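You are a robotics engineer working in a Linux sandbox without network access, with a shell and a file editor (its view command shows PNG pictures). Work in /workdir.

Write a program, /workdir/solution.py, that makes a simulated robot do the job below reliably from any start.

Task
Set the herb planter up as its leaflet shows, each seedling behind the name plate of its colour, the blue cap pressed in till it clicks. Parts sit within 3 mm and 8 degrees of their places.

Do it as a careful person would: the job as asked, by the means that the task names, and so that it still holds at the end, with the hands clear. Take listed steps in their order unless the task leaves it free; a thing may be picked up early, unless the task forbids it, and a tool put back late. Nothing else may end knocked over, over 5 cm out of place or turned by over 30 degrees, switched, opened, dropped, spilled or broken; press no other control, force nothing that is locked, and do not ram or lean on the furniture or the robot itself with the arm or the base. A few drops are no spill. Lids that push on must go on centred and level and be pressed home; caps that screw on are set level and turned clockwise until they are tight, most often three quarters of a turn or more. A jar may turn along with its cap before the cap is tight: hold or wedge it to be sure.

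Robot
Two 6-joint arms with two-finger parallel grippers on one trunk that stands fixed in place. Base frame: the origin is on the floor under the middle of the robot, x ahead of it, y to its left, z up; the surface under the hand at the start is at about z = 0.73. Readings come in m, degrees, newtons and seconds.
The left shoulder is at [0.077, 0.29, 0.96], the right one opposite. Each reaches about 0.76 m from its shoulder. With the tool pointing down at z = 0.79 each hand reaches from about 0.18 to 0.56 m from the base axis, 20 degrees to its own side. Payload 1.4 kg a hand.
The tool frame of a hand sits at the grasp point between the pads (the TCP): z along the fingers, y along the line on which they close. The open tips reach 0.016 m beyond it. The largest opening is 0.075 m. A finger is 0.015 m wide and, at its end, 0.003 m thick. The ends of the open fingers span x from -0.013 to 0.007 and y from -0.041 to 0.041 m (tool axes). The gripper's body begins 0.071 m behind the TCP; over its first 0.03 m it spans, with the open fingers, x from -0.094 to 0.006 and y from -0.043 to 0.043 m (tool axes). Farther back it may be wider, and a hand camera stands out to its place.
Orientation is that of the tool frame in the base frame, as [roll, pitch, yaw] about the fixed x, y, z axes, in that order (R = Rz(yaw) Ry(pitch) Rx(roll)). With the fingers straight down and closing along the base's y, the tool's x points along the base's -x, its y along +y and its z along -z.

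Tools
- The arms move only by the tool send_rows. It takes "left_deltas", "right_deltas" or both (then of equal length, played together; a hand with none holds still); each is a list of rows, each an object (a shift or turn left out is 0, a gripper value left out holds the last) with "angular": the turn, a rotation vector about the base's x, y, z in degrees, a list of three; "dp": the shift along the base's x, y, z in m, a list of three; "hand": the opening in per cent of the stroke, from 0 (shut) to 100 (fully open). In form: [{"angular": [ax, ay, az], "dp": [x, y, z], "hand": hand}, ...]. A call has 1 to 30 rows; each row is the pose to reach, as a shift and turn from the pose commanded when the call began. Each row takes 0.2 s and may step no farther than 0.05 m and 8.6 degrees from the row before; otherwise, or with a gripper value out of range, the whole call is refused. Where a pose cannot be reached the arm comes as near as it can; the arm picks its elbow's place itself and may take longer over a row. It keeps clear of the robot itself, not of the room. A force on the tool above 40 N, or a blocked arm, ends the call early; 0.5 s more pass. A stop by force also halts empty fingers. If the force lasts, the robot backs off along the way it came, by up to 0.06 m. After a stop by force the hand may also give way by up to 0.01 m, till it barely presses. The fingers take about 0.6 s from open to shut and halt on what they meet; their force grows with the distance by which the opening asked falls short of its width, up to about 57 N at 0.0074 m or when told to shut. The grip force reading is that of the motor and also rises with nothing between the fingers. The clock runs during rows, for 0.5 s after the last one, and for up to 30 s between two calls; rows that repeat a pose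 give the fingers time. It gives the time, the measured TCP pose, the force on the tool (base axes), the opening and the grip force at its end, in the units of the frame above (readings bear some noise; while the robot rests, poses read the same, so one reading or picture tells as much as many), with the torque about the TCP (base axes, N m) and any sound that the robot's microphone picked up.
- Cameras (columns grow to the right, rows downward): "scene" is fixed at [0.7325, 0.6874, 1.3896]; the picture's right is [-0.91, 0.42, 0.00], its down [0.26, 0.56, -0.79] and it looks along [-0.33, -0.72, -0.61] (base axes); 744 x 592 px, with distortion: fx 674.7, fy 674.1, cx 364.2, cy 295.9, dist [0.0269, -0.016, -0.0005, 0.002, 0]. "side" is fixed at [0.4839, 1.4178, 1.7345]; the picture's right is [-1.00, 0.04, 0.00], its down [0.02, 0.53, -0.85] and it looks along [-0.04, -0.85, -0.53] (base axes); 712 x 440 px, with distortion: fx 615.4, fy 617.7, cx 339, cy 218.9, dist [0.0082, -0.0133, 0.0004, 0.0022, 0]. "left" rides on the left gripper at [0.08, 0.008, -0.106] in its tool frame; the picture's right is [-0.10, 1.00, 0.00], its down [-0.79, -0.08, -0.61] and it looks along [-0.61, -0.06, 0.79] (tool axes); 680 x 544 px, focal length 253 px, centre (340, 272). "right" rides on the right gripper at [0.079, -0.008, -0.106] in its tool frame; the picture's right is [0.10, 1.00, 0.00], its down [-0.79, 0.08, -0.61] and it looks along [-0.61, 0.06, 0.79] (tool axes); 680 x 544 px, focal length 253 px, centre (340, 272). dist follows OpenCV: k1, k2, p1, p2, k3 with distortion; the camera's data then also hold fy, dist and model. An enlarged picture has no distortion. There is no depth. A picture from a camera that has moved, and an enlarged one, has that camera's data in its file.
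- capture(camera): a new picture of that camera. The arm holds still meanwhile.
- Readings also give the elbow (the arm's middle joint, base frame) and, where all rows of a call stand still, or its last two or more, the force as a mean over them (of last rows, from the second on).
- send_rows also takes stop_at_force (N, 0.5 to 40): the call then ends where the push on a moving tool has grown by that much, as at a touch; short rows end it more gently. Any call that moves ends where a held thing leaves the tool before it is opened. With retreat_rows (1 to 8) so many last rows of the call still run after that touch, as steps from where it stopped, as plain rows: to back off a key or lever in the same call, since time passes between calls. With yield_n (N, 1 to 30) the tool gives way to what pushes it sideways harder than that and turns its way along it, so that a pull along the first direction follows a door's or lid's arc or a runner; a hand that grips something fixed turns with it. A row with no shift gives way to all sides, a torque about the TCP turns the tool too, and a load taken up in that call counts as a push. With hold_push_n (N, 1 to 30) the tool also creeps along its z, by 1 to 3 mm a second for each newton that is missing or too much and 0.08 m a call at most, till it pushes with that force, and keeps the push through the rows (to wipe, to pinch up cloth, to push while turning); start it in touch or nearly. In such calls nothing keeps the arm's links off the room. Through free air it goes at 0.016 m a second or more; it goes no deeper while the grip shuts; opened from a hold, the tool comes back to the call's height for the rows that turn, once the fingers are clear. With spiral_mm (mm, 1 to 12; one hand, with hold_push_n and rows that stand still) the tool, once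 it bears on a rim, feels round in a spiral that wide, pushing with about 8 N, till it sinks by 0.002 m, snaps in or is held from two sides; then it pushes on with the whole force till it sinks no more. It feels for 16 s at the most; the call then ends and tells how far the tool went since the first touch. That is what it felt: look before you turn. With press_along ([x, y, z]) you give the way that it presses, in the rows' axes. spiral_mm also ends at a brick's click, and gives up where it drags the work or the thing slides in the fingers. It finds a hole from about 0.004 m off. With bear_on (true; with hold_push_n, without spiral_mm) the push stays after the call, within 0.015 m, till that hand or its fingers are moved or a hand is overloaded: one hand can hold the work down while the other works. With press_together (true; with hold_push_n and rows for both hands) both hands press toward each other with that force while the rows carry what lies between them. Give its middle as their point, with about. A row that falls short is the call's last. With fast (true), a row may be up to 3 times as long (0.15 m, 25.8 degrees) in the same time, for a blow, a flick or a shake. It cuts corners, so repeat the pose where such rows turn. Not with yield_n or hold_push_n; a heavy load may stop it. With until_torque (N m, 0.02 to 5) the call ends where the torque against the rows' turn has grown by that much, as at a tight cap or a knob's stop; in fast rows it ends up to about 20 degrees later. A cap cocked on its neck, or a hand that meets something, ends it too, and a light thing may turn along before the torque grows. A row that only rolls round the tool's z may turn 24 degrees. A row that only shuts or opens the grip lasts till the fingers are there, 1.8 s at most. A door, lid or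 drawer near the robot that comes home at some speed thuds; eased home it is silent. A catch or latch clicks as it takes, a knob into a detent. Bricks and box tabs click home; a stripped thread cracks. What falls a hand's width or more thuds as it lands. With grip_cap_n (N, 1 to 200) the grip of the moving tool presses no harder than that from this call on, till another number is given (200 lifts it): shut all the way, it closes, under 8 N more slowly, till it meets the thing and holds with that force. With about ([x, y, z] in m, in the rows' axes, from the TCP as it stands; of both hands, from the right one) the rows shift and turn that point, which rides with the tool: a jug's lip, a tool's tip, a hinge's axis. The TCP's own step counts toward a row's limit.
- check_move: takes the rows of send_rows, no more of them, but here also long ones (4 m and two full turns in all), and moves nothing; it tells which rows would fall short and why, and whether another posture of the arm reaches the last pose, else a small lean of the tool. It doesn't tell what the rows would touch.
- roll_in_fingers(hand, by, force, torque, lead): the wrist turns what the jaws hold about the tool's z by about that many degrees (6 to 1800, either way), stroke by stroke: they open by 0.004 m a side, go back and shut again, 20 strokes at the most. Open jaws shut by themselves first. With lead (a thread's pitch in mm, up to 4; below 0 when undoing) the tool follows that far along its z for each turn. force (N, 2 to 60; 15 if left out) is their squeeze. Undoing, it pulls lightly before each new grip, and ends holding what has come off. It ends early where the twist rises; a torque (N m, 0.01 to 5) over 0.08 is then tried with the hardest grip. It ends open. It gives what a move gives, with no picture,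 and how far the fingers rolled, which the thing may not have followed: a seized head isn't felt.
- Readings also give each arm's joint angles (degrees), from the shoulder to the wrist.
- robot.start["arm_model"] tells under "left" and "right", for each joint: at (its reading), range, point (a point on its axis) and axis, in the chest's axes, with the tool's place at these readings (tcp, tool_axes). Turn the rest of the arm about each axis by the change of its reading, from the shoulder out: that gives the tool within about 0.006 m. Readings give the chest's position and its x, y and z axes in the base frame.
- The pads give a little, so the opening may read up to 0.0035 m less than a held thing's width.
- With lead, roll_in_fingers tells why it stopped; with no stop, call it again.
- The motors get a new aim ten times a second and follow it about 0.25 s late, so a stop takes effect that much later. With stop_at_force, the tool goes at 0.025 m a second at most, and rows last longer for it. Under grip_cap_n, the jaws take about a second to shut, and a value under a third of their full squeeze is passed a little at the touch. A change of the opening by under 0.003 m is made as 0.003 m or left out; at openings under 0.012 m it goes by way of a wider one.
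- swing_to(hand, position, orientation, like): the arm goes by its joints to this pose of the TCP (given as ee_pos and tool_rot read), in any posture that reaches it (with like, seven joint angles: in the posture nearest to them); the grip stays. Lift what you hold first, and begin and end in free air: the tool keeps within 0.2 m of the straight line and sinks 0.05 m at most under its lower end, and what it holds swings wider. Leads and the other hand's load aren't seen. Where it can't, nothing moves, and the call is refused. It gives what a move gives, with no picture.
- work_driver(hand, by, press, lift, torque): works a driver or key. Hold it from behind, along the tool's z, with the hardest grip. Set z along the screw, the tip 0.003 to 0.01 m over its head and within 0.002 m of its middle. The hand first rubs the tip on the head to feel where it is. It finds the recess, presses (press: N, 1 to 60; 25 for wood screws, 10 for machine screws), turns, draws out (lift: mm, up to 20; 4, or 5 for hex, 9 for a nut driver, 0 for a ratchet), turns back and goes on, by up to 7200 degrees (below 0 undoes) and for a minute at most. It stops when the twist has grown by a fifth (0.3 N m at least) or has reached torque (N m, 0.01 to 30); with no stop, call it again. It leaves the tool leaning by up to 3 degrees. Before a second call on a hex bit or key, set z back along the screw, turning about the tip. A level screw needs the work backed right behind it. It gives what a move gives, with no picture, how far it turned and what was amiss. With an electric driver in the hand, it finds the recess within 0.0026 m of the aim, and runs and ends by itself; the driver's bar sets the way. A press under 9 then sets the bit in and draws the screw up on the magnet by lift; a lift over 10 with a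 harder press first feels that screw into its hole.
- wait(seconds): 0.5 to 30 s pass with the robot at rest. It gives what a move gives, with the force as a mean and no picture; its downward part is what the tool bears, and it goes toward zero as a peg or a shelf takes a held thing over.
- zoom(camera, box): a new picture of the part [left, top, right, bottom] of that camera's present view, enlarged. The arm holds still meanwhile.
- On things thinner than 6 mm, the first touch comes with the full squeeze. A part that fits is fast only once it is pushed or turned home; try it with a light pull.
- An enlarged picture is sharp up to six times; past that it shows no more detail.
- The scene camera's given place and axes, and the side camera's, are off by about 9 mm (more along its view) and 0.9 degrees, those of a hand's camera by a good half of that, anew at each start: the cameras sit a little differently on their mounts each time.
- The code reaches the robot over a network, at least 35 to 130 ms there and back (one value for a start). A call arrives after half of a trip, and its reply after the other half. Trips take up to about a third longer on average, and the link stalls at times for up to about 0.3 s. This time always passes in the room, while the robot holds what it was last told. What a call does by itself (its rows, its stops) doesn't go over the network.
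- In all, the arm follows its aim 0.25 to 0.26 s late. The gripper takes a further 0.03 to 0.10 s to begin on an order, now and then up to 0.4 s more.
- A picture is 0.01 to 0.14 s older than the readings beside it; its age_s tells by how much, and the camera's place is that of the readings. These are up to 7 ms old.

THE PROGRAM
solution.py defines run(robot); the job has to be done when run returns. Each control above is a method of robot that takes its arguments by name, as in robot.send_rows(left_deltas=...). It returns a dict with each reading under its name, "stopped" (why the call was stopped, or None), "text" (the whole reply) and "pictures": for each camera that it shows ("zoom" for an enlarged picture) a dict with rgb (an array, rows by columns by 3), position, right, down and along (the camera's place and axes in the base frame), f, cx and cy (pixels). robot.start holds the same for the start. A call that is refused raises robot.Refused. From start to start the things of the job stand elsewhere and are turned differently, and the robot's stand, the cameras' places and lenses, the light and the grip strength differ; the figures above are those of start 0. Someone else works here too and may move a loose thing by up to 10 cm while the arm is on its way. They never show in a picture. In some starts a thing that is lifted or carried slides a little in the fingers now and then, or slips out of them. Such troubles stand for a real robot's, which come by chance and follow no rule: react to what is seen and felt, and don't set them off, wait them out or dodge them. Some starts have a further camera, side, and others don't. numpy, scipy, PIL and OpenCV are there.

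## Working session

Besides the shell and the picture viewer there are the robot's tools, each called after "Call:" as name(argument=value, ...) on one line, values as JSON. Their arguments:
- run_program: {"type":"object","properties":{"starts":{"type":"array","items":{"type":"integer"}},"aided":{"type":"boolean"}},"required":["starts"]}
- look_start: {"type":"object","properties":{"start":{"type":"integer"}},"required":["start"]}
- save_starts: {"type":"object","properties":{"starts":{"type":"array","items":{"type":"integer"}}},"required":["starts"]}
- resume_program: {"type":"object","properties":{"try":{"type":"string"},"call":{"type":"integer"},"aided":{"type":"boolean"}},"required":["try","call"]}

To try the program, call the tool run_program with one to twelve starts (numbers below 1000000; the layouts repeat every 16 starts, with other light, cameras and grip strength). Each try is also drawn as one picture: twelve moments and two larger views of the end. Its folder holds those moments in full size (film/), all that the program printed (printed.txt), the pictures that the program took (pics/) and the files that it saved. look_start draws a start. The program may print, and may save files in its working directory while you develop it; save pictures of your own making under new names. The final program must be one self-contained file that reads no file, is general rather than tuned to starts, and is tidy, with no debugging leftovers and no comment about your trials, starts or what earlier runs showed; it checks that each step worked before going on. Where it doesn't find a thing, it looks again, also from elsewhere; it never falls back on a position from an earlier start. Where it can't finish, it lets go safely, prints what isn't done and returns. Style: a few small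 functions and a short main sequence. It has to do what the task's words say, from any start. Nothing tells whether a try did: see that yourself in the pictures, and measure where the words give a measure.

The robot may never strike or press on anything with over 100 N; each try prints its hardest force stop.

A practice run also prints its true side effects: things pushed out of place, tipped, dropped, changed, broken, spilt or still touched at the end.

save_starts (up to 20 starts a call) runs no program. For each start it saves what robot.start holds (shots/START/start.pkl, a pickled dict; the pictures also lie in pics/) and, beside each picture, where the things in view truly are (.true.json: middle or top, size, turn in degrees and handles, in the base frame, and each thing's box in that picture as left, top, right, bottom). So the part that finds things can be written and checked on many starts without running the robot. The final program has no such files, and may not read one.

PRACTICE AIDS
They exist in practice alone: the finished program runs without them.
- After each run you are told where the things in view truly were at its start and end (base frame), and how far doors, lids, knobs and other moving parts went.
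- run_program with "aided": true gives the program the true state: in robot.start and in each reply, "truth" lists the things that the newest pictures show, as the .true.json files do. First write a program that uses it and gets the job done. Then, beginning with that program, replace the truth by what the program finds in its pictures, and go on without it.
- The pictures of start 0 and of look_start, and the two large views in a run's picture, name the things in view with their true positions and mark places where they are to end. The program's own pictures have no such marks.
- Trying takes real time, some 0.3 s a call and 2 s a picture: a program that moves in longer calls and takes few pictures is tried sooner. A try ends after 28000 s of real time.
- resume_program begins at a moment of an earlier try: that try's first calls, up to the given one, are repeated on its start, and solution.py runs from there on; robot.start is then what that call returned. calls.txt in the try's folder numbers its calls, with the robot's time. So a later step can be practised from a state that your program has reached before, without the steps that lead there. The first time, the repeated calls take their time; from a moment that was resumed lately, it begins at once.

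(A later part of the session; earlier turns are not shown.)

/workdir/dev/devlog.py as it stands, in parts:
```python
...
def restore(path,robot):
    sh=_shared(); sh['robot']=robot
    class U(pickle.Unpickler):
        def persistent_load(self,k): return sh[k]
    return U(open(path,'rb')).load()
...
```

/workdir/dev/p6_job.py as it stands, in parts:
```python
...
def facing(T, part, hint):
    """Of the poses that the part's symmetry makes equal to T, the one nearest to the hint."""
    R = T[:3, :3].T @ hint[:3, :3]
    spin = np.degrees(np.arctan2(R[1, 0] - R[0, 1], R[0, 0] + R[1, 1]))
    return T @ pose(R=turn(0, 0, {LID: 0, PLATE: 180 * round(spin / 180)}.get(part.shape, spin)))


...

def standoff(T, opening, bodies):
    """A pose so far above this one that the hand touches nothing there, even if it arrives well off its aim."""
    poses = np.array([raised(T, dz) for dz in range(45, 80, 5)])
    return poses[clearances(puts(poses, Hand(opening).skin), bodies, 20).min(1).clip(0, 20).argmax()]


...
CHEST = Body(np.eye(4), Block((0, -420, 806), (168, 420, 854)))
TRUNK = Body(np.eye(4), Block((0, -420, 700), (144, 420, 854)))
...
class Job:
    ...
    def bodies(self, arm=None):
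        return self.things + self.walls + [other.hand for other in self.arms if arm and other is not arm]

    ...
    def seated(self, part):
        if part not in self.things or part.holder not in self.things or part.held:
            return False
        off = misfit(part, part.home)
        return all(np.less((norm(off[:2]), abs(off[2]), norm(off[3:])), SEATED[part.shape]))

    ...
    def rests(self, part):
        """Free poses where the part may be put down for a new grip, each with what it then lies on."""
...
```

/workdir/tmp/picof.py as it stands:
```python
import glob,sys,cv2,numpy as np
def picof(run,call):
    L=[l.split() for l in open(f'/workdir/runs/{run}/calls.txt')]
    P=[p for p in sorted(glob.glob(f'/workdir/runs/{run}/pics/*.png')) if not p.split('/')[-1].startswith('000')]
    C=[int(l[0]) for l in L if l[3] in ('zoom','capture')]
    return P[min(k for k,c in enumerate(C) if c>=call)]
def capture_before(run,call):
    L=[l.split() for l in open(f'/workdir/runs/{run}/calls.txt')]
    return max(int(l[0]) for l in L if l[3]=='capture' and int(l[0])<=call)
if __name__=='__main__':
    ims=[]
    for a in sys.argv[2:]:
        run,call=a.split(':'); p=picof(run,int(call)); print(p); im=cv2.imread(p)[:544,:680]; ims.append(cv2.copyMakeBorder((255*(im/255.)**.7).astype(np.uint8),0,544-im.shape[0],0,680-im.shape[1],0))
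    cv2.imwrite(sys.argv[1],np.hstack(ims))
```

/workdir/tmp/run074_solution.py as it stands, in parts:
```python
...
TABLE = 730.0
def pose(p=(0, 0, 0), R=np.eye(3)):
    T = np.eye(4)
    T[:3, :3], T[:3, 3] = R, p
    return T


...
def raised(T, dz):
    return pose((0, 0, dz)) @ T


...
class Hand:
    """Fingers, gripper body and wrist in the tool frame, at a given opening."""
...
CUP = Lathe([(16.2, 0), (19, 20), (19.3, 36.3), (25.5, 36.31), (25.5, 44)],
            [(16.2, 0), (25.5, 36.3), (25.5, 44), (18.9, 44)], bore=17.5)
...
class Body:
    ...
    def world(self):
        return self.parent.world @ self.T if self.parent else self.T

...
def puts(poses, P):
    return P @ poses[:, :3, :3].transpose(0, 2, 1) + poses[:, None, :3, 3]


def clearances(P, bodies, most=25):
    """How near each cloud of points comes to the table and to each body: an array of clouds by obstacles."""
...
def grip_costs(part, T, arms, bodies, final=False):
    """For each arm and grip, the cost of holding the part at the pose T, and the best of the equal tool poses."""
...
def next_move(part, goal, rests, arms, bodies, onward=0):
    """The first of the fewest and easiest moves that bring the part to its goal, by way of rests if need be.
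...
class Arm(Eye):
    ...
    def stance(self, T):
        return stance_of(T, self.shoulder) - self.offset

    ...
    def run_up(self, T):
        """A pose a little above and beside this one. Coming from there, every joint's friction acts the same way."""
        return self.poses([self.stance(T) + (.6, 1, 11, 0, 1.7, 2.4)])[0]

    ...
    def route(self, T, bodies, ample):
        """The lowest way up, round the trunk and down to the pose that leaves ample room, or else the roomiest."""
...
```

```bash
cd /workdir; cat tmp/strip.py; ls runs/074_start347/pics | sed -n '/^5[0-3]/p' | head -60; ls runs/074_start347/film
```

```text
import sys; sys.path.insert(0,'/workdir/tmp')
from picof import *
run=sys.argv[1]; calls=[int(a) for a in sys.argv[2:]]; ims=[]
for c in calls:
    p=picof(run,c); im=cv2.imread(p); im=cv2.resize((255*(im/255.)**.7).astype(np.uint8),(440,352)); cv2.putText(im,f'{c} '+p.split('/')[-1],(5,20),0,.6,(0,255,255),2); ims.append(im)
while len(ims)%3: ims.append(ims[0]*0)
cv2.imwrite('/workdir/tmp/m0.png',np.vstack([np.hstack(ims[k:k+3]) for k in range(0,len(ims),3)]))
502_left.json
502_left.png
503_zoom.json
503_zoom.png
504_zoom.json
504_zoom.png
505_zoom.json
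505_zoom.png
506_zoom.json
506_zoom.png
516_left.json
516_left.png
517_zoom.json
517_zoom.png
518_zoom.json
518_zoom.png
519_zoom.json
519_zoom.png
520_zoom.json
520_zoom.png
528_left.json
528_left.png
529_zoom.json
529_zoom.png
530_zoom.json
530_zoom.png
531_zoom.json
531_zoom.png
532_zoom.json
532_zoom.png
537_left.json
537_left.png
538_zoom.json
538_zoom.png
539_zoom.json
539_zoom.png
00_0s.png
01_55s.png
02_87s.png
03_113s.png
04_140s.png
05_197s.png
06_245s.png
07_340s.png
08_423s.png
09_527s.png
10_737s.png
11_810s.png
```

```bash
cd /workdir; python3 tmp/strip.py runs/074_start347 508 510 518 519 521 523 528 529 532; ls runs/074_start347/film
```

```text
00_0s.png
01_55s.png
02_87s.png
03_113s.png
04_140s.png
05_197s.png
06_245s.png
07_340s.png
08_423s.png
09_527s.png
10_737s.png
11_810s.pngTraceback (most recent call last):
  File "/workdir/tmp/strip.py", line 5, in <module>
    p=picof(run,c); im=cv2.imread(p); im=cv2.resize((255*(im/255.)**.7).astype(np.uint8),(440,352)); cv2.putText(im,f'{c} '+p.split('/')[-1],(5,20),0,.6,(0,255,255),2); ims.append(im)
  File "/workdir/tmp/picof.py", line 3, in picof
    L=[l.split() for l in open(f'/workdir/runs/{run}/calls.txt')]
                          ~~~~^^^^^^^^^^^^^^^^^^^^^^^^^^^^^^^^^^
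FileNotFoundError: [Errno 2] No such file or directory: '/workdir/runs/runs/074_start347/calls.txt'
```

View /workdir/tmp/m0.png

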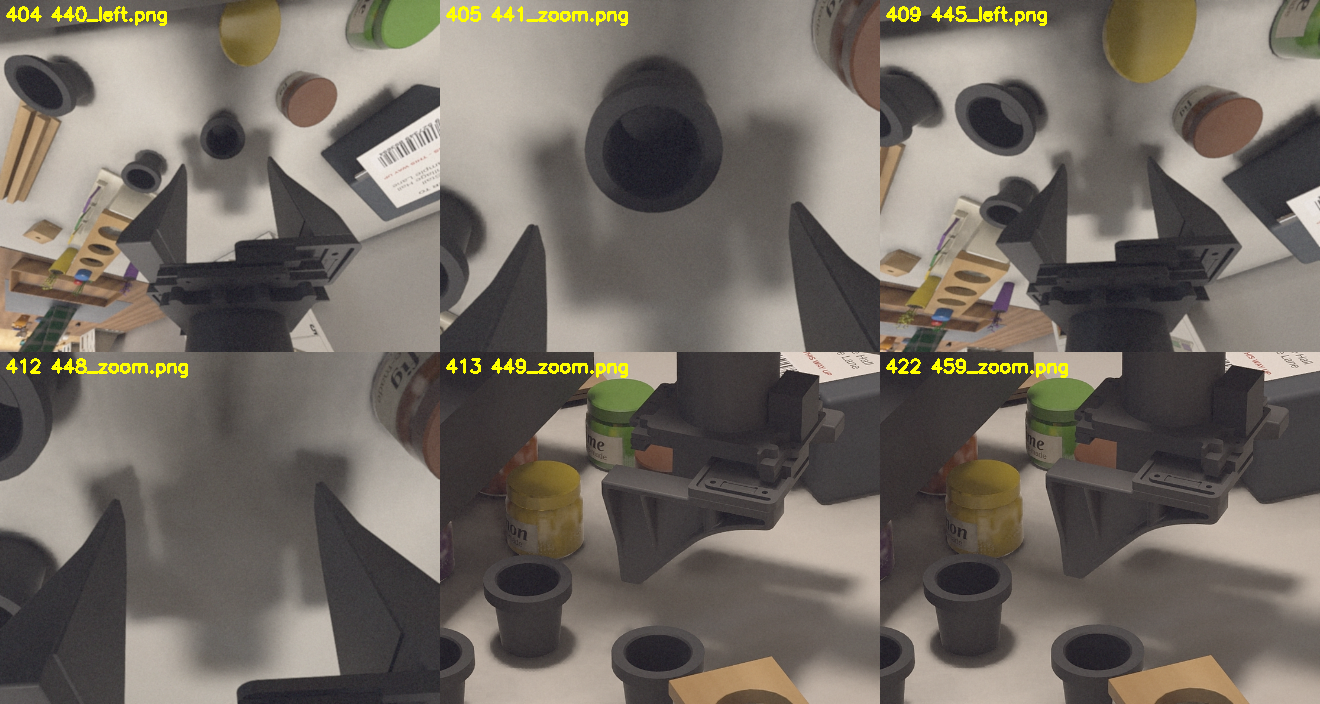

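View /workdir/runs/074_start347/film/09_527s.png

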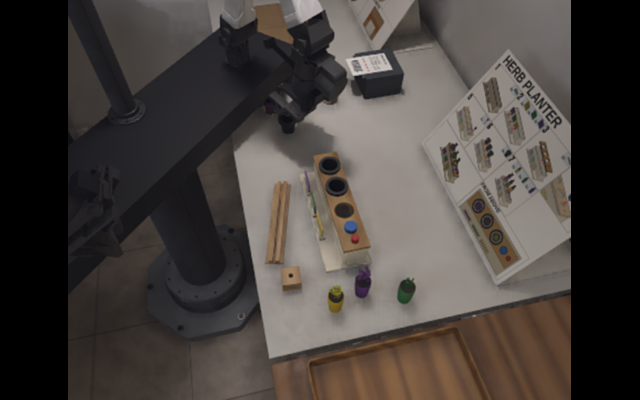

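```bash
cd /workdir; python3 tmp/strip.py 074_start347 508 510 511 518 519 521 523 528 532; ls runs/074_start347/pics | wc -l
```

```text
690
```

View /workdir/tmp/m0.png

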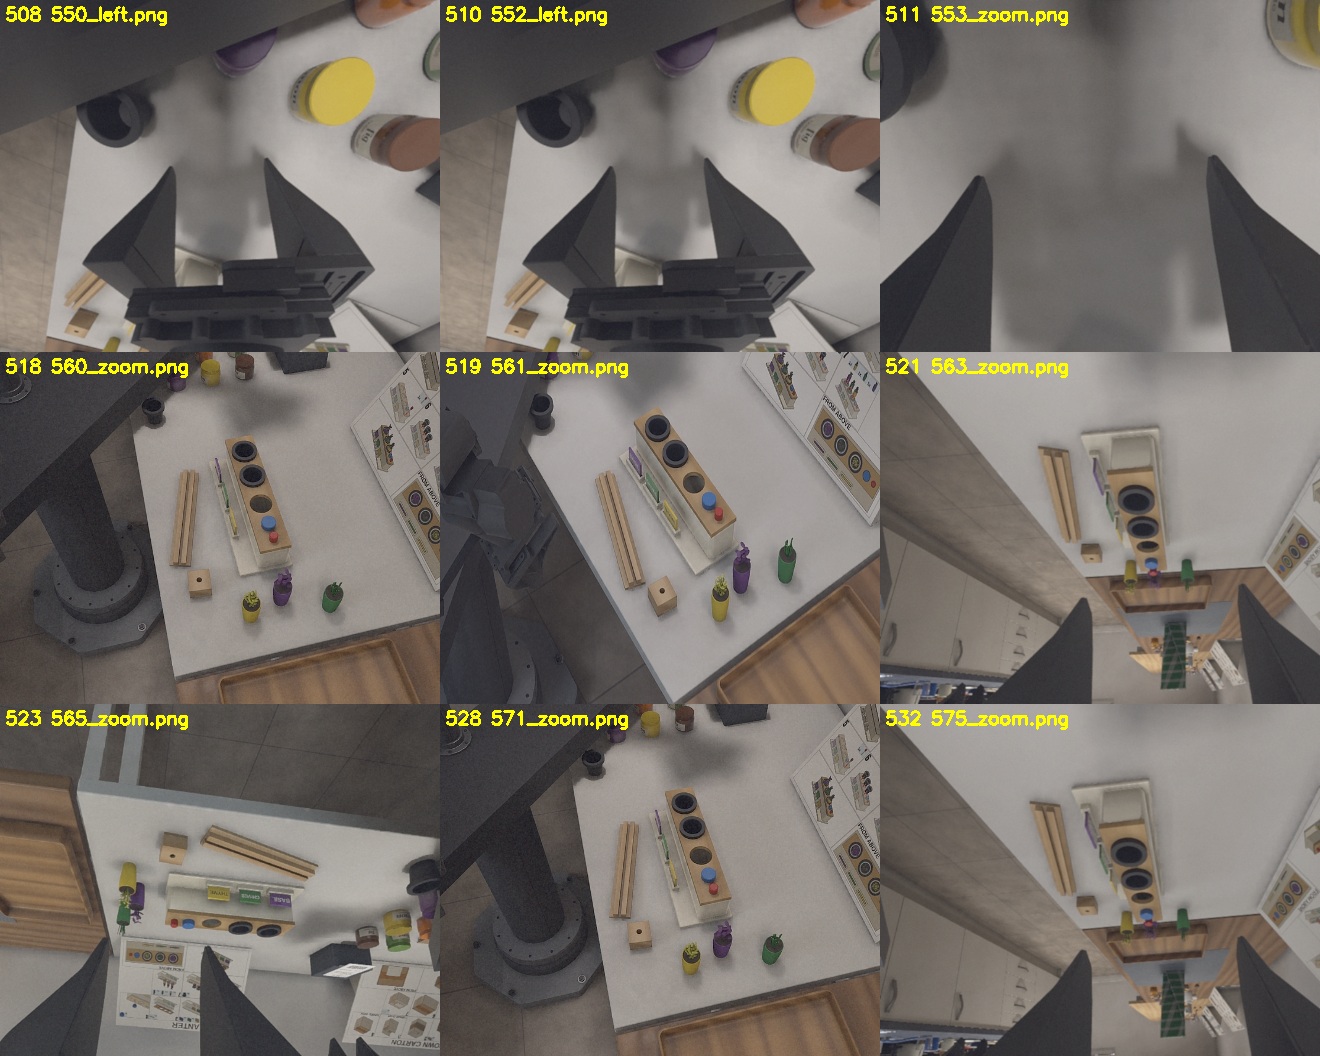

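```bash
cd /workdir; for d in runs/*; do s=${d##*start}; if [ $((s % 16)) -eq 11 ] && ls $d/cp*.pkl >/dev/null 2>&1; then echo $d $(ls $d/cp*.pkl | wc -l); fi; done | tail -5; cat dev/exp.py; cat tmp/lab_topple.py
```

```text
runs/019_start11 2
runs/020_start11 13
runs/021_start11 22
runs/043_start187 13
runs/067_start299 12
import p6_job,devlog,os,re,traceback
def run(robot):
    try:
        if os.path.exists('/workdir/dev/limit.txt'):
            keep=eval(open('/workdir/dev/limit.txt').read())
            p6_job.LEAFLET[:]=[s for k,s in enumerate(p6_job.LEAFLET) if k in keep]
        if os.path.exists('/workdir/dev/noside.txt'):
            robot.start['pictures'].pop('side',None)
        if os.path.exists('/workdir/dev/resume.txt'):
            path=open('/workdir/dev/resume.txt').read().strip(); r=devlog.Counting(robot,int(re.findall(r'cp(\d+)',path)[0]))
            job=devlog.restore(path,r)
            if os.path.exists('/workdir/dev/labjob.py'):
                import labjob; return labjob.main(job)
            p6_job.main(job)
        else: p6_job.run(devlog.Counting(robot))
    except Exception:
        devlog.log(traceback.format_exc()); raise
from p6_job import *
import p6_job
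def topple(job,name,tilt,head):
    part=job.kit[name]
    job.take_up(part)
    arm=job.plan[0]
    T=arm.source
    arm.meant=T
    hover(arm, lambda: raised(T, 20), None, job.bodies(arm), 4)
    c=pose(T[:3,3]+(0,0,45))
    axis=arm.hand.T[:3,1]
    best=None
    for s in (1,-1):
        U=c@pose(R=turn(*(s*tilt*axis)))@inv(c)@arm.hand.T
        cost=pose_costs(U[None],arm,75,[b for b in job.bodies(arm) if b is not part])[0]
        log('topple',s,cost)
        if best is None or cost<best[0]: best=cost,U
    arm.move(best[1],8)
    arm.held=None; arm.fingers(75); part.T,part.parent=T,None; part.slack=table_slack(part)
    arm.move(raised(arm.hand.T,60))
def main(job):
    for name in eval(open('/workdir/dev/topple.txt').read()):
        if name=='cup': name=[n for n in job.kit if n.startswith('cup') and not job.seated(job.kit[n])][0]
        try: topple(job,name,42,0)
        except Trouble as t: log('lab',t)
    p6_job.main(job)
```

```bash
cd /workdir; grep -e '--- call' runs/067_start299/log.txt; cat > tmp/t_chest.py <<'E'
import sys; sys.path.insert(0,'/workdir/dev')
from p6_job import *
import devlog, p6_job, p4_arm
p6_job.log=p4_arm.log=lambda *a,**k:None
import glob
cps=sorted(glob.glob('/workdir/runs/067_start299/cp*.pkl'),key=lambda p:int(p.split('cp')[-1][:-4]))
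job=devlog.restore(cps[-4],None)
for b in job.things: print(b.name,b.world[:3,3].round(),job.seated(b) if b.holder else '')
part=[b for b in job.things if b.shape is CUP and not job.seated(b)][0]
for xy in ((174,182),(199,132),(185,100),(190,0),(200,200),(215,150)):
    part.T=pose((*xy,TABLE))
    goal=facing(part.home,part,part.world); rests=job.rests(part)
    move=next_move(part,goal,[T for T,_ in rests],job.arms,job.bodies(),0)
    if not move: print(xy,'none'); continue
    arm,grip,G,stop,Ge=move
    T=part.world@G
    print(xy,arm.name,stop is goal,arm.stance(T),T[:3,2].round(2),grip_costs(part,part.world,job.arms,job.bodies())[0].min())
    S=standoff(T,grip.opening,job.bodies(arm))
    print('  standoff',S[2,3]-T[2,3],[ (dz,clearances(puts(raised(T,dz)[None],Hand(grip.opening).skin),[CHEST,TRUNK],60)[0,1:].round()) for dz in (0,18,33,45,60,75)])
    path=arm.route(arm.run_up(S),job.bodies(arm),35)
    print('  route',clearances(puts(path,Hand(grip.opening).skin),[CHEST],60)[:,1].round())
E
python3 tmp/t_chest.py
```

```text
[1 102s] --- call 17 chives plate
[7 213s] --- call 66 thyme plate
[16 344s] --- call 135 basil plate
[26 519s] --- call 216 lid
[34 630s] --- call 274 cap
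[40 715s] --- call 320 dipstick
[46 808s] --- call 370 cup 1
[52 890s] --- call 411 cup 3
[59 988s] --- call 466 cup 2
[67 1098s] --- call 525 thyme seedling
[73 1156s] --- call 570 basil seedling
[79 1216s] --- call 611 chives seedling
lid [496.  86. 785.] True
rack [386.  -3. 730.] 
cap [557.  25. 794.] True
dipstick [578.   2. 749.] True
dipstick block [ 493. -113.  730.] 
cup 1 [429. 151. 765.] True
trough [495.  86. 730.] 
cup 2 [206. 147. 730.] False
cup 3 [521.  59. 765.] True
basil seedling [633. -60. 730.] False
chives seedling [714. -25. 730.] False
thyme seedling [ 603. -117.  730.] False
basil plate [391. 114. 737.] True
chives plate [437.  68. 738.] True
thyme plate [483.  22. 738.] True
(174, 182) left True [-27.5 247.2 -42.6 199.   12.7 -26.4] [-0.4  0.  -0.9] 0.37265640166931424
  standoff 45.0 [(0, array([12., 20.])), (18, array([ 6., 20.])), (33, array([-0., 20.])), (45, array([-4., 20.])), (60, array([-4., 20.])), (75, array([-4., 20.]))]
  route [60. 60. 60. 60. 60. 60. 60. 60. 60. 60. 60. 60. 60. 60. 60. 60. 60. 60. 60. 60. 60. 60. 60. 60. 60. 60. 60. 60. 60. 60. 60. 60. 60. 60. 60. 60. 60. 60. 60. 60. 59. 55. 50. 45. 43. 40. 39. 27. 15.
  4. -3. -5. -5.]
(199, 132) left True [-42.4 241.9 -10.6 177.5   1.8 -43.4] [ 0.  0. -1.] 0.07263228605000142
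  standoff 45.0 [(0, array([23., 23.])), (18, array([24., 41.])), (33, array([24., 48.])), (45, array([24., 48.])), (60, array([24., 48.])), (75, array([24., 48.]))]
  route [60. 60. 60. 60. 60. 60. 60. 60. 60. 60. 60. 60. 60. 60. 60. 60. 60. 60. 60. 60. 60. 60. 60. 60. 60. 60. 60. 60. 60. 60. 60. 60. 60. 60. 60. 60. 60. 60. 60. 60. 60. 58. 53. 47. 42. 38. 34. 27. 22.
 21. 21. 21. 21.]
(185, 100) left True [-44.2 279.2 -22.9 186.2  10.1 -44.6] [-0.2  0.  -1. ] 0.1567201284423977
  standoff 45.0 [(0, array([17., 32.])), (18, array([13., 32.])), (33, array([10., 32.])), (45, array([ 8., 32.])), (60, array([ 8., 32.])), (75, array([ 8., 32.]))]
  route [60. 60. 60. 60. 60. 60. 60. 60. 60. 60. 60. 60. 60. 60. 60. 60. 60. 60. 60. 60. 60. 60. 60. 60. 60. 60. 60. 60. 60. 60. 60. 60. 60. 60. 60. 60. 60. 60. 60. 60. 60. 59. 55. 51. 47. 44. 43. 31. 19.
  9.  6.  6.  6.]
(190, 0) left True [-59.7 340.4 -10.6 177.5   1.8 -60.7] [ 0.  0. -1.] 0.15812852924884507
  standoff 45.0 [(0, array([15., 23.])), (18, array([15., 39.])), (33, array([15., 39.])), (45, array([15., 39.])), (60, array([15., 39.])), (75, array([15., 39.]))]
  route [60. 60. 60. 60. 60. 60. 60. 60. 60. 60. 60. 60. 60. 60. 60. 60. 60. 60. 60. 60. 60. 60. 60. 60. 60. 60. 60. 60. 60. 60. 60. 60. 60. 60. 60. 60. 60. 60. 60. 60. 60. 60. 56. 52. 48. 45. 42. 31. 20.
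 13. 12. 12. 12.]
(200, 200) left True [-31.7 243.4 -22.9 189.4   3.4  -8.5] [-0.2  0.1 -1. ] 0.06198869975522071
  standoff 45.0 [(0, array([11., 31.])), (18, array([10., 31.])), (33, array([ 8., 31.])), (45, array([ 7., 31.])), (60, array([ 7., 31.])), (75, array([ 7., 31.]))]
  route [60. 60. 60. 60. 60. 60. 60. 60. 60. 60. 60. 60. 60. 60. 60. 60. 60. 60. 60. 60. 60. 60. 60. 60. 60. 60. 60. 60. 60. 60. 60. 60. 60. 60. 60. 60. 60. 60. 60. 60. 60. 60. 55. 51. 47. 45. 43. 31. 19.
  9.  6.  6.  6.]
(215, 150) left True [-40.5 250.9 -10.6 177.5   1.8 -17.5] [ 0. -0. -1.] 0.011188443090593416
  standoff 55.0 [(0, array([15., 23.])), (18, array([15., 39.])), (33, array([17., 40.])), (45, array([19., 43.])), (60, array([21., 45.])), (75, array([23., 47.]))]
  route [60. 60. 60. 60. 60. 60. 60. 60. 60. 60. 60. 60. 60. 60. 60. 60. 60. 60. 60. 60. 60. 60. 60. 60. 60. 60. 60. 60. 60. 60. 60. 60. 60. 60. 60. 60. 60. 60. 60. 60. 60. 59. 53. 47. 41. 35. 30. 26. 23.
 22. 22. 22. 21.]
```

```bash
cd /workdir; awk '{printf "%s:%s ", $1, substr($4,1,1)} END{print ""}' runs/074_start348/calls.txt | fold -w 200; grep -l "did not get" runs/0[4-7]*/printed.txt | while read f; do echo $f $(grep -c "did not get" $f); done; ls runs/074_start348/film
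```

```text
1:s 2:z 3:s 4:z 5:s 6:z 7:s 8:z 9:s 10:s 11:z 12:z 13:w 14:w 15:z 16:w 17:w 18:z 19:s 20:w 21:w 22:c 23:z 24:s 25:w 26:c 27:z 28:s 29:w 30:c 31:z 32:s 33:w 34:z 35:s 36:s 37:w 38:w 39:c 40:z 41:z 42:z
 43:z 44:s 45:w 46:w 47:c 48:z 49:z 50:z 51:z 52:s 53:s 54:s 55:s 56:s 57:s 58:s 59:s 60:s 61:w 62:c 63:z 64:z 65:z 66:z 67:s 68:w 69:c 70:z 71:z 72:z 73:z 74:s 75:w 76:w 77:c 78:z 79:z 80:z 81:z 82:s
 83:w 84:w 85:c 86:z 87:z 88:z 89:z 90:s 91:s 92:s 93:s 94:s 95:s 96:s 97:s 98:s 99:s 100:s 101:s 102:z 103:z 104:w 105:z 106:z 107:s 108:w 109:w 110:c 111:z 112:z 113:z 114:z 115:s 116:w 117:w 118:c 
119:z 120:z 121:z 122:z 123:s 124:w 125:w 126:c 127:z 128:z 129:z 130:z 131:s 132:s 133:s 134:s 135:s 136:s 137:w 138:c 139:z 140:z 141:z 142:z 143:s 144:s 145:w 146:w 147:w 148:c 149:z 150:z 151:z 15
2:z 153:s 154:w 155:w 156:c 157:z 158:s 159:w 160:w 161:c 162:z 163:s 164:w 165:w 166:c 167:z 168:s 169:w 170:z 171:s 172:s 173:w 174:w 175:c 176:z 177:z 178:z 179:z 180:s 181:w 182:c 183:z 184:z 185:
z 186:z 187:s 188:s 189:s 190:s 191:s 192:s 193:s 194:w 195:w 196:w 197:c 198:z 199:z 200:z 201:z 202:s 203:s 204:w 205:w 206:c 207:z 208:z 209:z 210:z 211:s 212:w 213:w 214:c 215:z 216:s 217:w 218:c 
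219:z 220:s 221:w 222:c 223:z 224:s 225:w 226:z 227:s 228:s 229:w 230:w 231:c 232:z 233:z 234:z 235:z 236:s 237:w 238:w 239:c 240:z 241:z 242:z 243:z 244:s 245:w 246:c 247:z 248:z 249:z 250:z 251:s 25
2:s 253:s 254:w 255:w 256:c 257:z 258:z 259:z 260:z 261:s 262:w 263:w 264:c 265:z 266:z 267:z 268:z 269:s 270:s 271:s 272:s 273:s 274:s 275:s 276:s 277:s 278:s 279:s 280:s 281:w 282:c 283:z 284:z 285:
z 286:z 287:s 288:s 289:w 290:c 291:z 292:z 293:z 294:z 295:s 296:w 297:w 298:c 299:z 300:s 301:w 302:c 303:z 304:s 305:w 306:c 307:z 308:s 309:w 310:z 311:s 312:s 313:s 314:w 315:c 316:z 317:z 318:z 
319:z 320:s 321:w 322:c 323:z 324:z 325:z 326:z 327:s 328:s 329:s 330:w 331:w 332:c 333:z 334:z 335:z 336:z 337:s 338:s 339:w 340:w 341:c 342:z 343:s 344:w 345:w 346:c 347:z 348:s 349:w 350:w 351:c 35
2:z 353:s 354:w 355:z 356:s 357:s 358:w 359:w 360:c 361:w 362:w 363:c 364:z 365:z 366:z 367:z 368:s 369:w 370:w 371:c 372:z 373:z 374:z 375:z 376:s 377:w 378:w 379:c 380:z 381:z 382:z 383:z 384:s 385:
s 386:s 387:w 388:w 389:c 390:z 391:z 392:z 393:z 394:s 395:s 396:w 397:w 398:c 399:z 400:s 401:w 402:w 403:c 404:z 405:s 406:w 407:c 408:z 409:s 410:w 411:c 412:z 413:s 414:w 415:z 416:s 417:s 418:w 
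419:w 420:c 421:w 422:w 423:c 424:z 425:z 426:z 427:z 428:s 429:w 430:w 431:c 432:z 433:z 434:z 435:z 436:s 437:w 438:w 439:c 440:z 441:z 442:z 443:z 444:s 445:s 446:s 447:w 448:w 449:c 450:z 451:z 45
2:z 453:z 454:s 455:w 456:w 457:c 458:z 459:s 460:w 461:w 462:c 463:z 464:s 465:w 466:w 467:c 468:z 469:c 470:z 471:z 472:z 473:z 474:s 475:s 476:s 477:z 478:z 479:w 480:z 481:w 482:z 483:s 484:w 485:
w 486:c 487:z 488:s 489:w 490:c 491:z 492:s 493:w 494:w 495:c 496:z 497:s 498:w 499:z 500:s 501:s 502:w 503:w 504:c 505:z 506:z 507:z 508:z 509:s 510:w 511:w 512:c 513:z 514:z 515:z 516:z 517:s 518:w 
519:c 520:z 521:z 522:z 523:z 524:s 525:s 526:w 527:w 528:c 529:z 530:z 531:z 532:z 533:s 534:w 535:w 536:c 537:z 538:c 539:z 540:z 541:z 542:z 543:s 544:w 545:c 546:z 547:c 548:z 549:z 550:z 551:z 55
2:s 553:w 554:w 555:c 556:z 557:c 558:z 559:z 560:z 561:z 562:s 563:w 564:z 565:s 566:s 567:w 568:w 569:c 570:z 571:z 572:z 573:z 574:s 575:w 576:w 577:c 578:z 579:z 580:z 581:z 582:s 583:w 584:c 585:
z 586:z 587:z 588:z 589:s 590:s 591:s 592:s 593:s 594:w 595:c 596:z 597:z 598:z 599:z 600:s 601:s 602:w 603:w 604:c 605:z 606:z 607:z 608:z 609:s 610:w 611:w 612:c 613:z 614:s 615:w 616:w 617:c 618:z 
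619:s 620:w 621:c 622:z 623:s 624:w 625:z 626:s 627:s 628:w 629:w 630:c 631:z 632:z 633:z 634:z 635:s 636:w 637:w 638:c 639:z 640:z 641:z 642:z 643:s 644:w 645:c 646:z 647:z 648:z 649:z 650:s 651:s 65
2:w 653:w 654:c 655:z 656:z 657:z 658:z 659:c 660:z 661:z 662:z 663:z 664:s 665:s 666:w 667:w 668:c 669:z 670:z 671:z 672:z 673:s 674:s 675:w 676:w 677:c 678:z 679:s 680:w 681:w 682:c 683:z 684:s 685:
w 686:c 687:z 688:s 689:w 690:c 691:z 692:s 693:w 694:z 695:s 696:s 697:w 698:w 699:c 700:w 701:w 702:c 703:z 704:z 705:z 706:z 707:s 708:w 709:w 710:c 711:z 712:z 713:z 714:z 715:s 716:w 717:w 718:c 
719:z 720:z 721:z 722:z 723:s 724:s 725:w 726:w 727:c 728:z 729:z 730:z 731:z 732:s 733:s 734:w 735:w 736:c 737:z 738:s 739:w 740:c 741:z 742:s 743:w 744:c 745:z 746:s 747:w 748:c 749:z 750:s 751:w 75
2:c 753:z 754:s 755:w 756:z 757:s 758:s 759:w 760:c 761:w 762:w 763:c 764:z 765:z 766:z 767:z 768:s 769:w 770:w 771:c 772:z 773:z 774:z 775:z 776:s 777:s 778:s 779:s 780:w 781:c 782:z 783:z 784:z 785:
z 786:s 787:s 788:s 789:w 790:c 791:z 792:z 793:z 794:z 795:s 796:s 797:w 798:w 799:w 800:c 801:z 802:z 803:z 804:z 805:s 806:s 807:w 808:c 809:z 810:s 811:w 812:c 813:z 814:s 815:w 816:w 817:c 818:z 
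819:s 820:w 821:z 822:s 823:s 824:w 825:w 826:c 827:w 828:w 829:c 830:z 831:z 832:z 833:z 834:s 835:w 836:w 837:c 838:z 839:z 840:z 841:z 842:s 843:s 844:s 845:s 846:w 847:c 848:z 849:z 850:z 851:z 85
2:s 853:w 854:c 855:z 856:z 857:z 858:z 859:s 860:s 861:s 862:w 863:c 864:z 865:z 866:z 867:z 868:s 869:s 870:w 871:w 872:c 873:z 874:z 875:z 876:z 877:s 878:z 879:z 880:z 881:w 882:w 883:z 
runs/045_start205/printed.txt 1
runs/067_start302/printed.txt 16
runs/068_start303/printed.txt 1
runs/071_start289/printed.txt 2
runs/073_start292/printed.txt 1
runs/074_start347/printed.txt 18
runs/074_start348/printed.txt 1
00_0s.png
01_57s.png
02_94s.png
03_126s.png
04_161s.png
05_226s.png
06_284s.png
07_396s.png
08_491s.png
09_615s.png
10_848s.png
11_911s.png
```

```bash
cd /workdir; sed -n 82,110p runs/074_start348/calls.txt | tr '\n' ';'; echo; python3 tmp/strip.py 074_start348 85 86 87 102 103 105 110 111 112; for r in 045_start205 067_start302 068_start303; do echo == $r; grep -B3 "did not get" runs/$r/log.txt | head -12 | cut -c1-260; done
```

```text
82 118.2 s send_rows;83 119.3 s wait;84 120.4 s wait;85 120.5 s capture;86 120.6 s zoom;87 120.7 s zoom;88 120.8 s zoom;89 121.0 s zoom;90 124.1 s send_rows;91 125.7 s send_rows;92 127.3 s send_rows;93 129.1 s send_rows;94 130.9 s send_rows;95 132.7 s send_rows;96 134.7 s send_rows;97 136.5 s send_rows;98 137.7 s send_rows;99 138.7 s send_rows;100 140.5 s send_rows;101 144.0 s send_rows;102 144.1 s zoom;103 144.2 s zoom;104 145.3 s wait;105 145.4 s zoom;106 145.6 s zoom;107 152.9 s send_rows;108 154.0 s wait;109 155.1 s wait;110 155.2 s capture;
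== 045_start205
[71 872s] pick 2 1.02 [-0.  -0.7  0.3 -0.1  0.2  0.1] [  1.6  -2.  -14.9   4.5  -0.2  -4.5]
[71 876s] held 31.30 0.47 [-0.1 -0.1 -0.  -0.  -0.1  0.1]
[71 879s]   ! None left hand out of reach, approached as far as the arm can: row 4 (row 4: the arm would meet the other arm; short by 0.013 m and 0.0 degrees) []
[71 879s] TROUBLE the arm did not get where it was sent
== 067_start302
[43 733s] hover [-0.2 -0.1 -3.7 -0.1 -0.4  0.2] 1.02 [ 96. 105.  36.  29.] [-3.2  1.  -1.9  0.1  2.2  0.3]
[43 739s] press None 4 {} [ 3.1 -2.6 49.4 -0.9 -1.1  0. ] [-2.9, 1.8, 6.3] 
[43 772s] press None 6 {'spiral_mm': 4} [12.3 -6.3 44.9 -7.2 -6.4 -0. ] [-7.3, 2.8, 12.3] the left tool went since the first touch: [0.0006, 0.0008, -0.0023]
[43 777s] TROUBLE the arm did not get where it was sent
[43 792s] TROUBLE the arm did not get where it was sent
--
[49 919s] moving [-1.   0.3 -2.2  0.1  0.2  0.1]
[50 925s] hover [-86.8  84.3   1.3   0.7   0.7   0.2] 1.07 [100. 104.  92. 107.] [  0.6   0.9  -3.1  -0.8 -40.3  -1.2]
[50 929s] press None 4 {} [-86.2  83.4  43.6   0.8   1.   -0. ] [8.1, -3.8, 4.4] 
[50 935s] TROUBLE the arm did not get where it was sent
--
[50 958s] refind lid 0.32 0.95 [ 5.8 23.1  0.5  0.1  0.   5.3]
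== 068_start303
[5 181s] lower 0.00 [-1.4 -3.   0.8 -0.5  0.2  0.4]
[5 186s] refind thyme plate 0.54 0.52 [-2.3  0.   8.5  0.  22.4 -0. ]
[6 187s] slid seen [15.8 -4.8 10.4] [-28.2  -4.8  11.6] [ 0.1  0.1  1.4 -0.   0.6  0. ]
[6 193s] TROUBLE the arm did not get where it was sent
```

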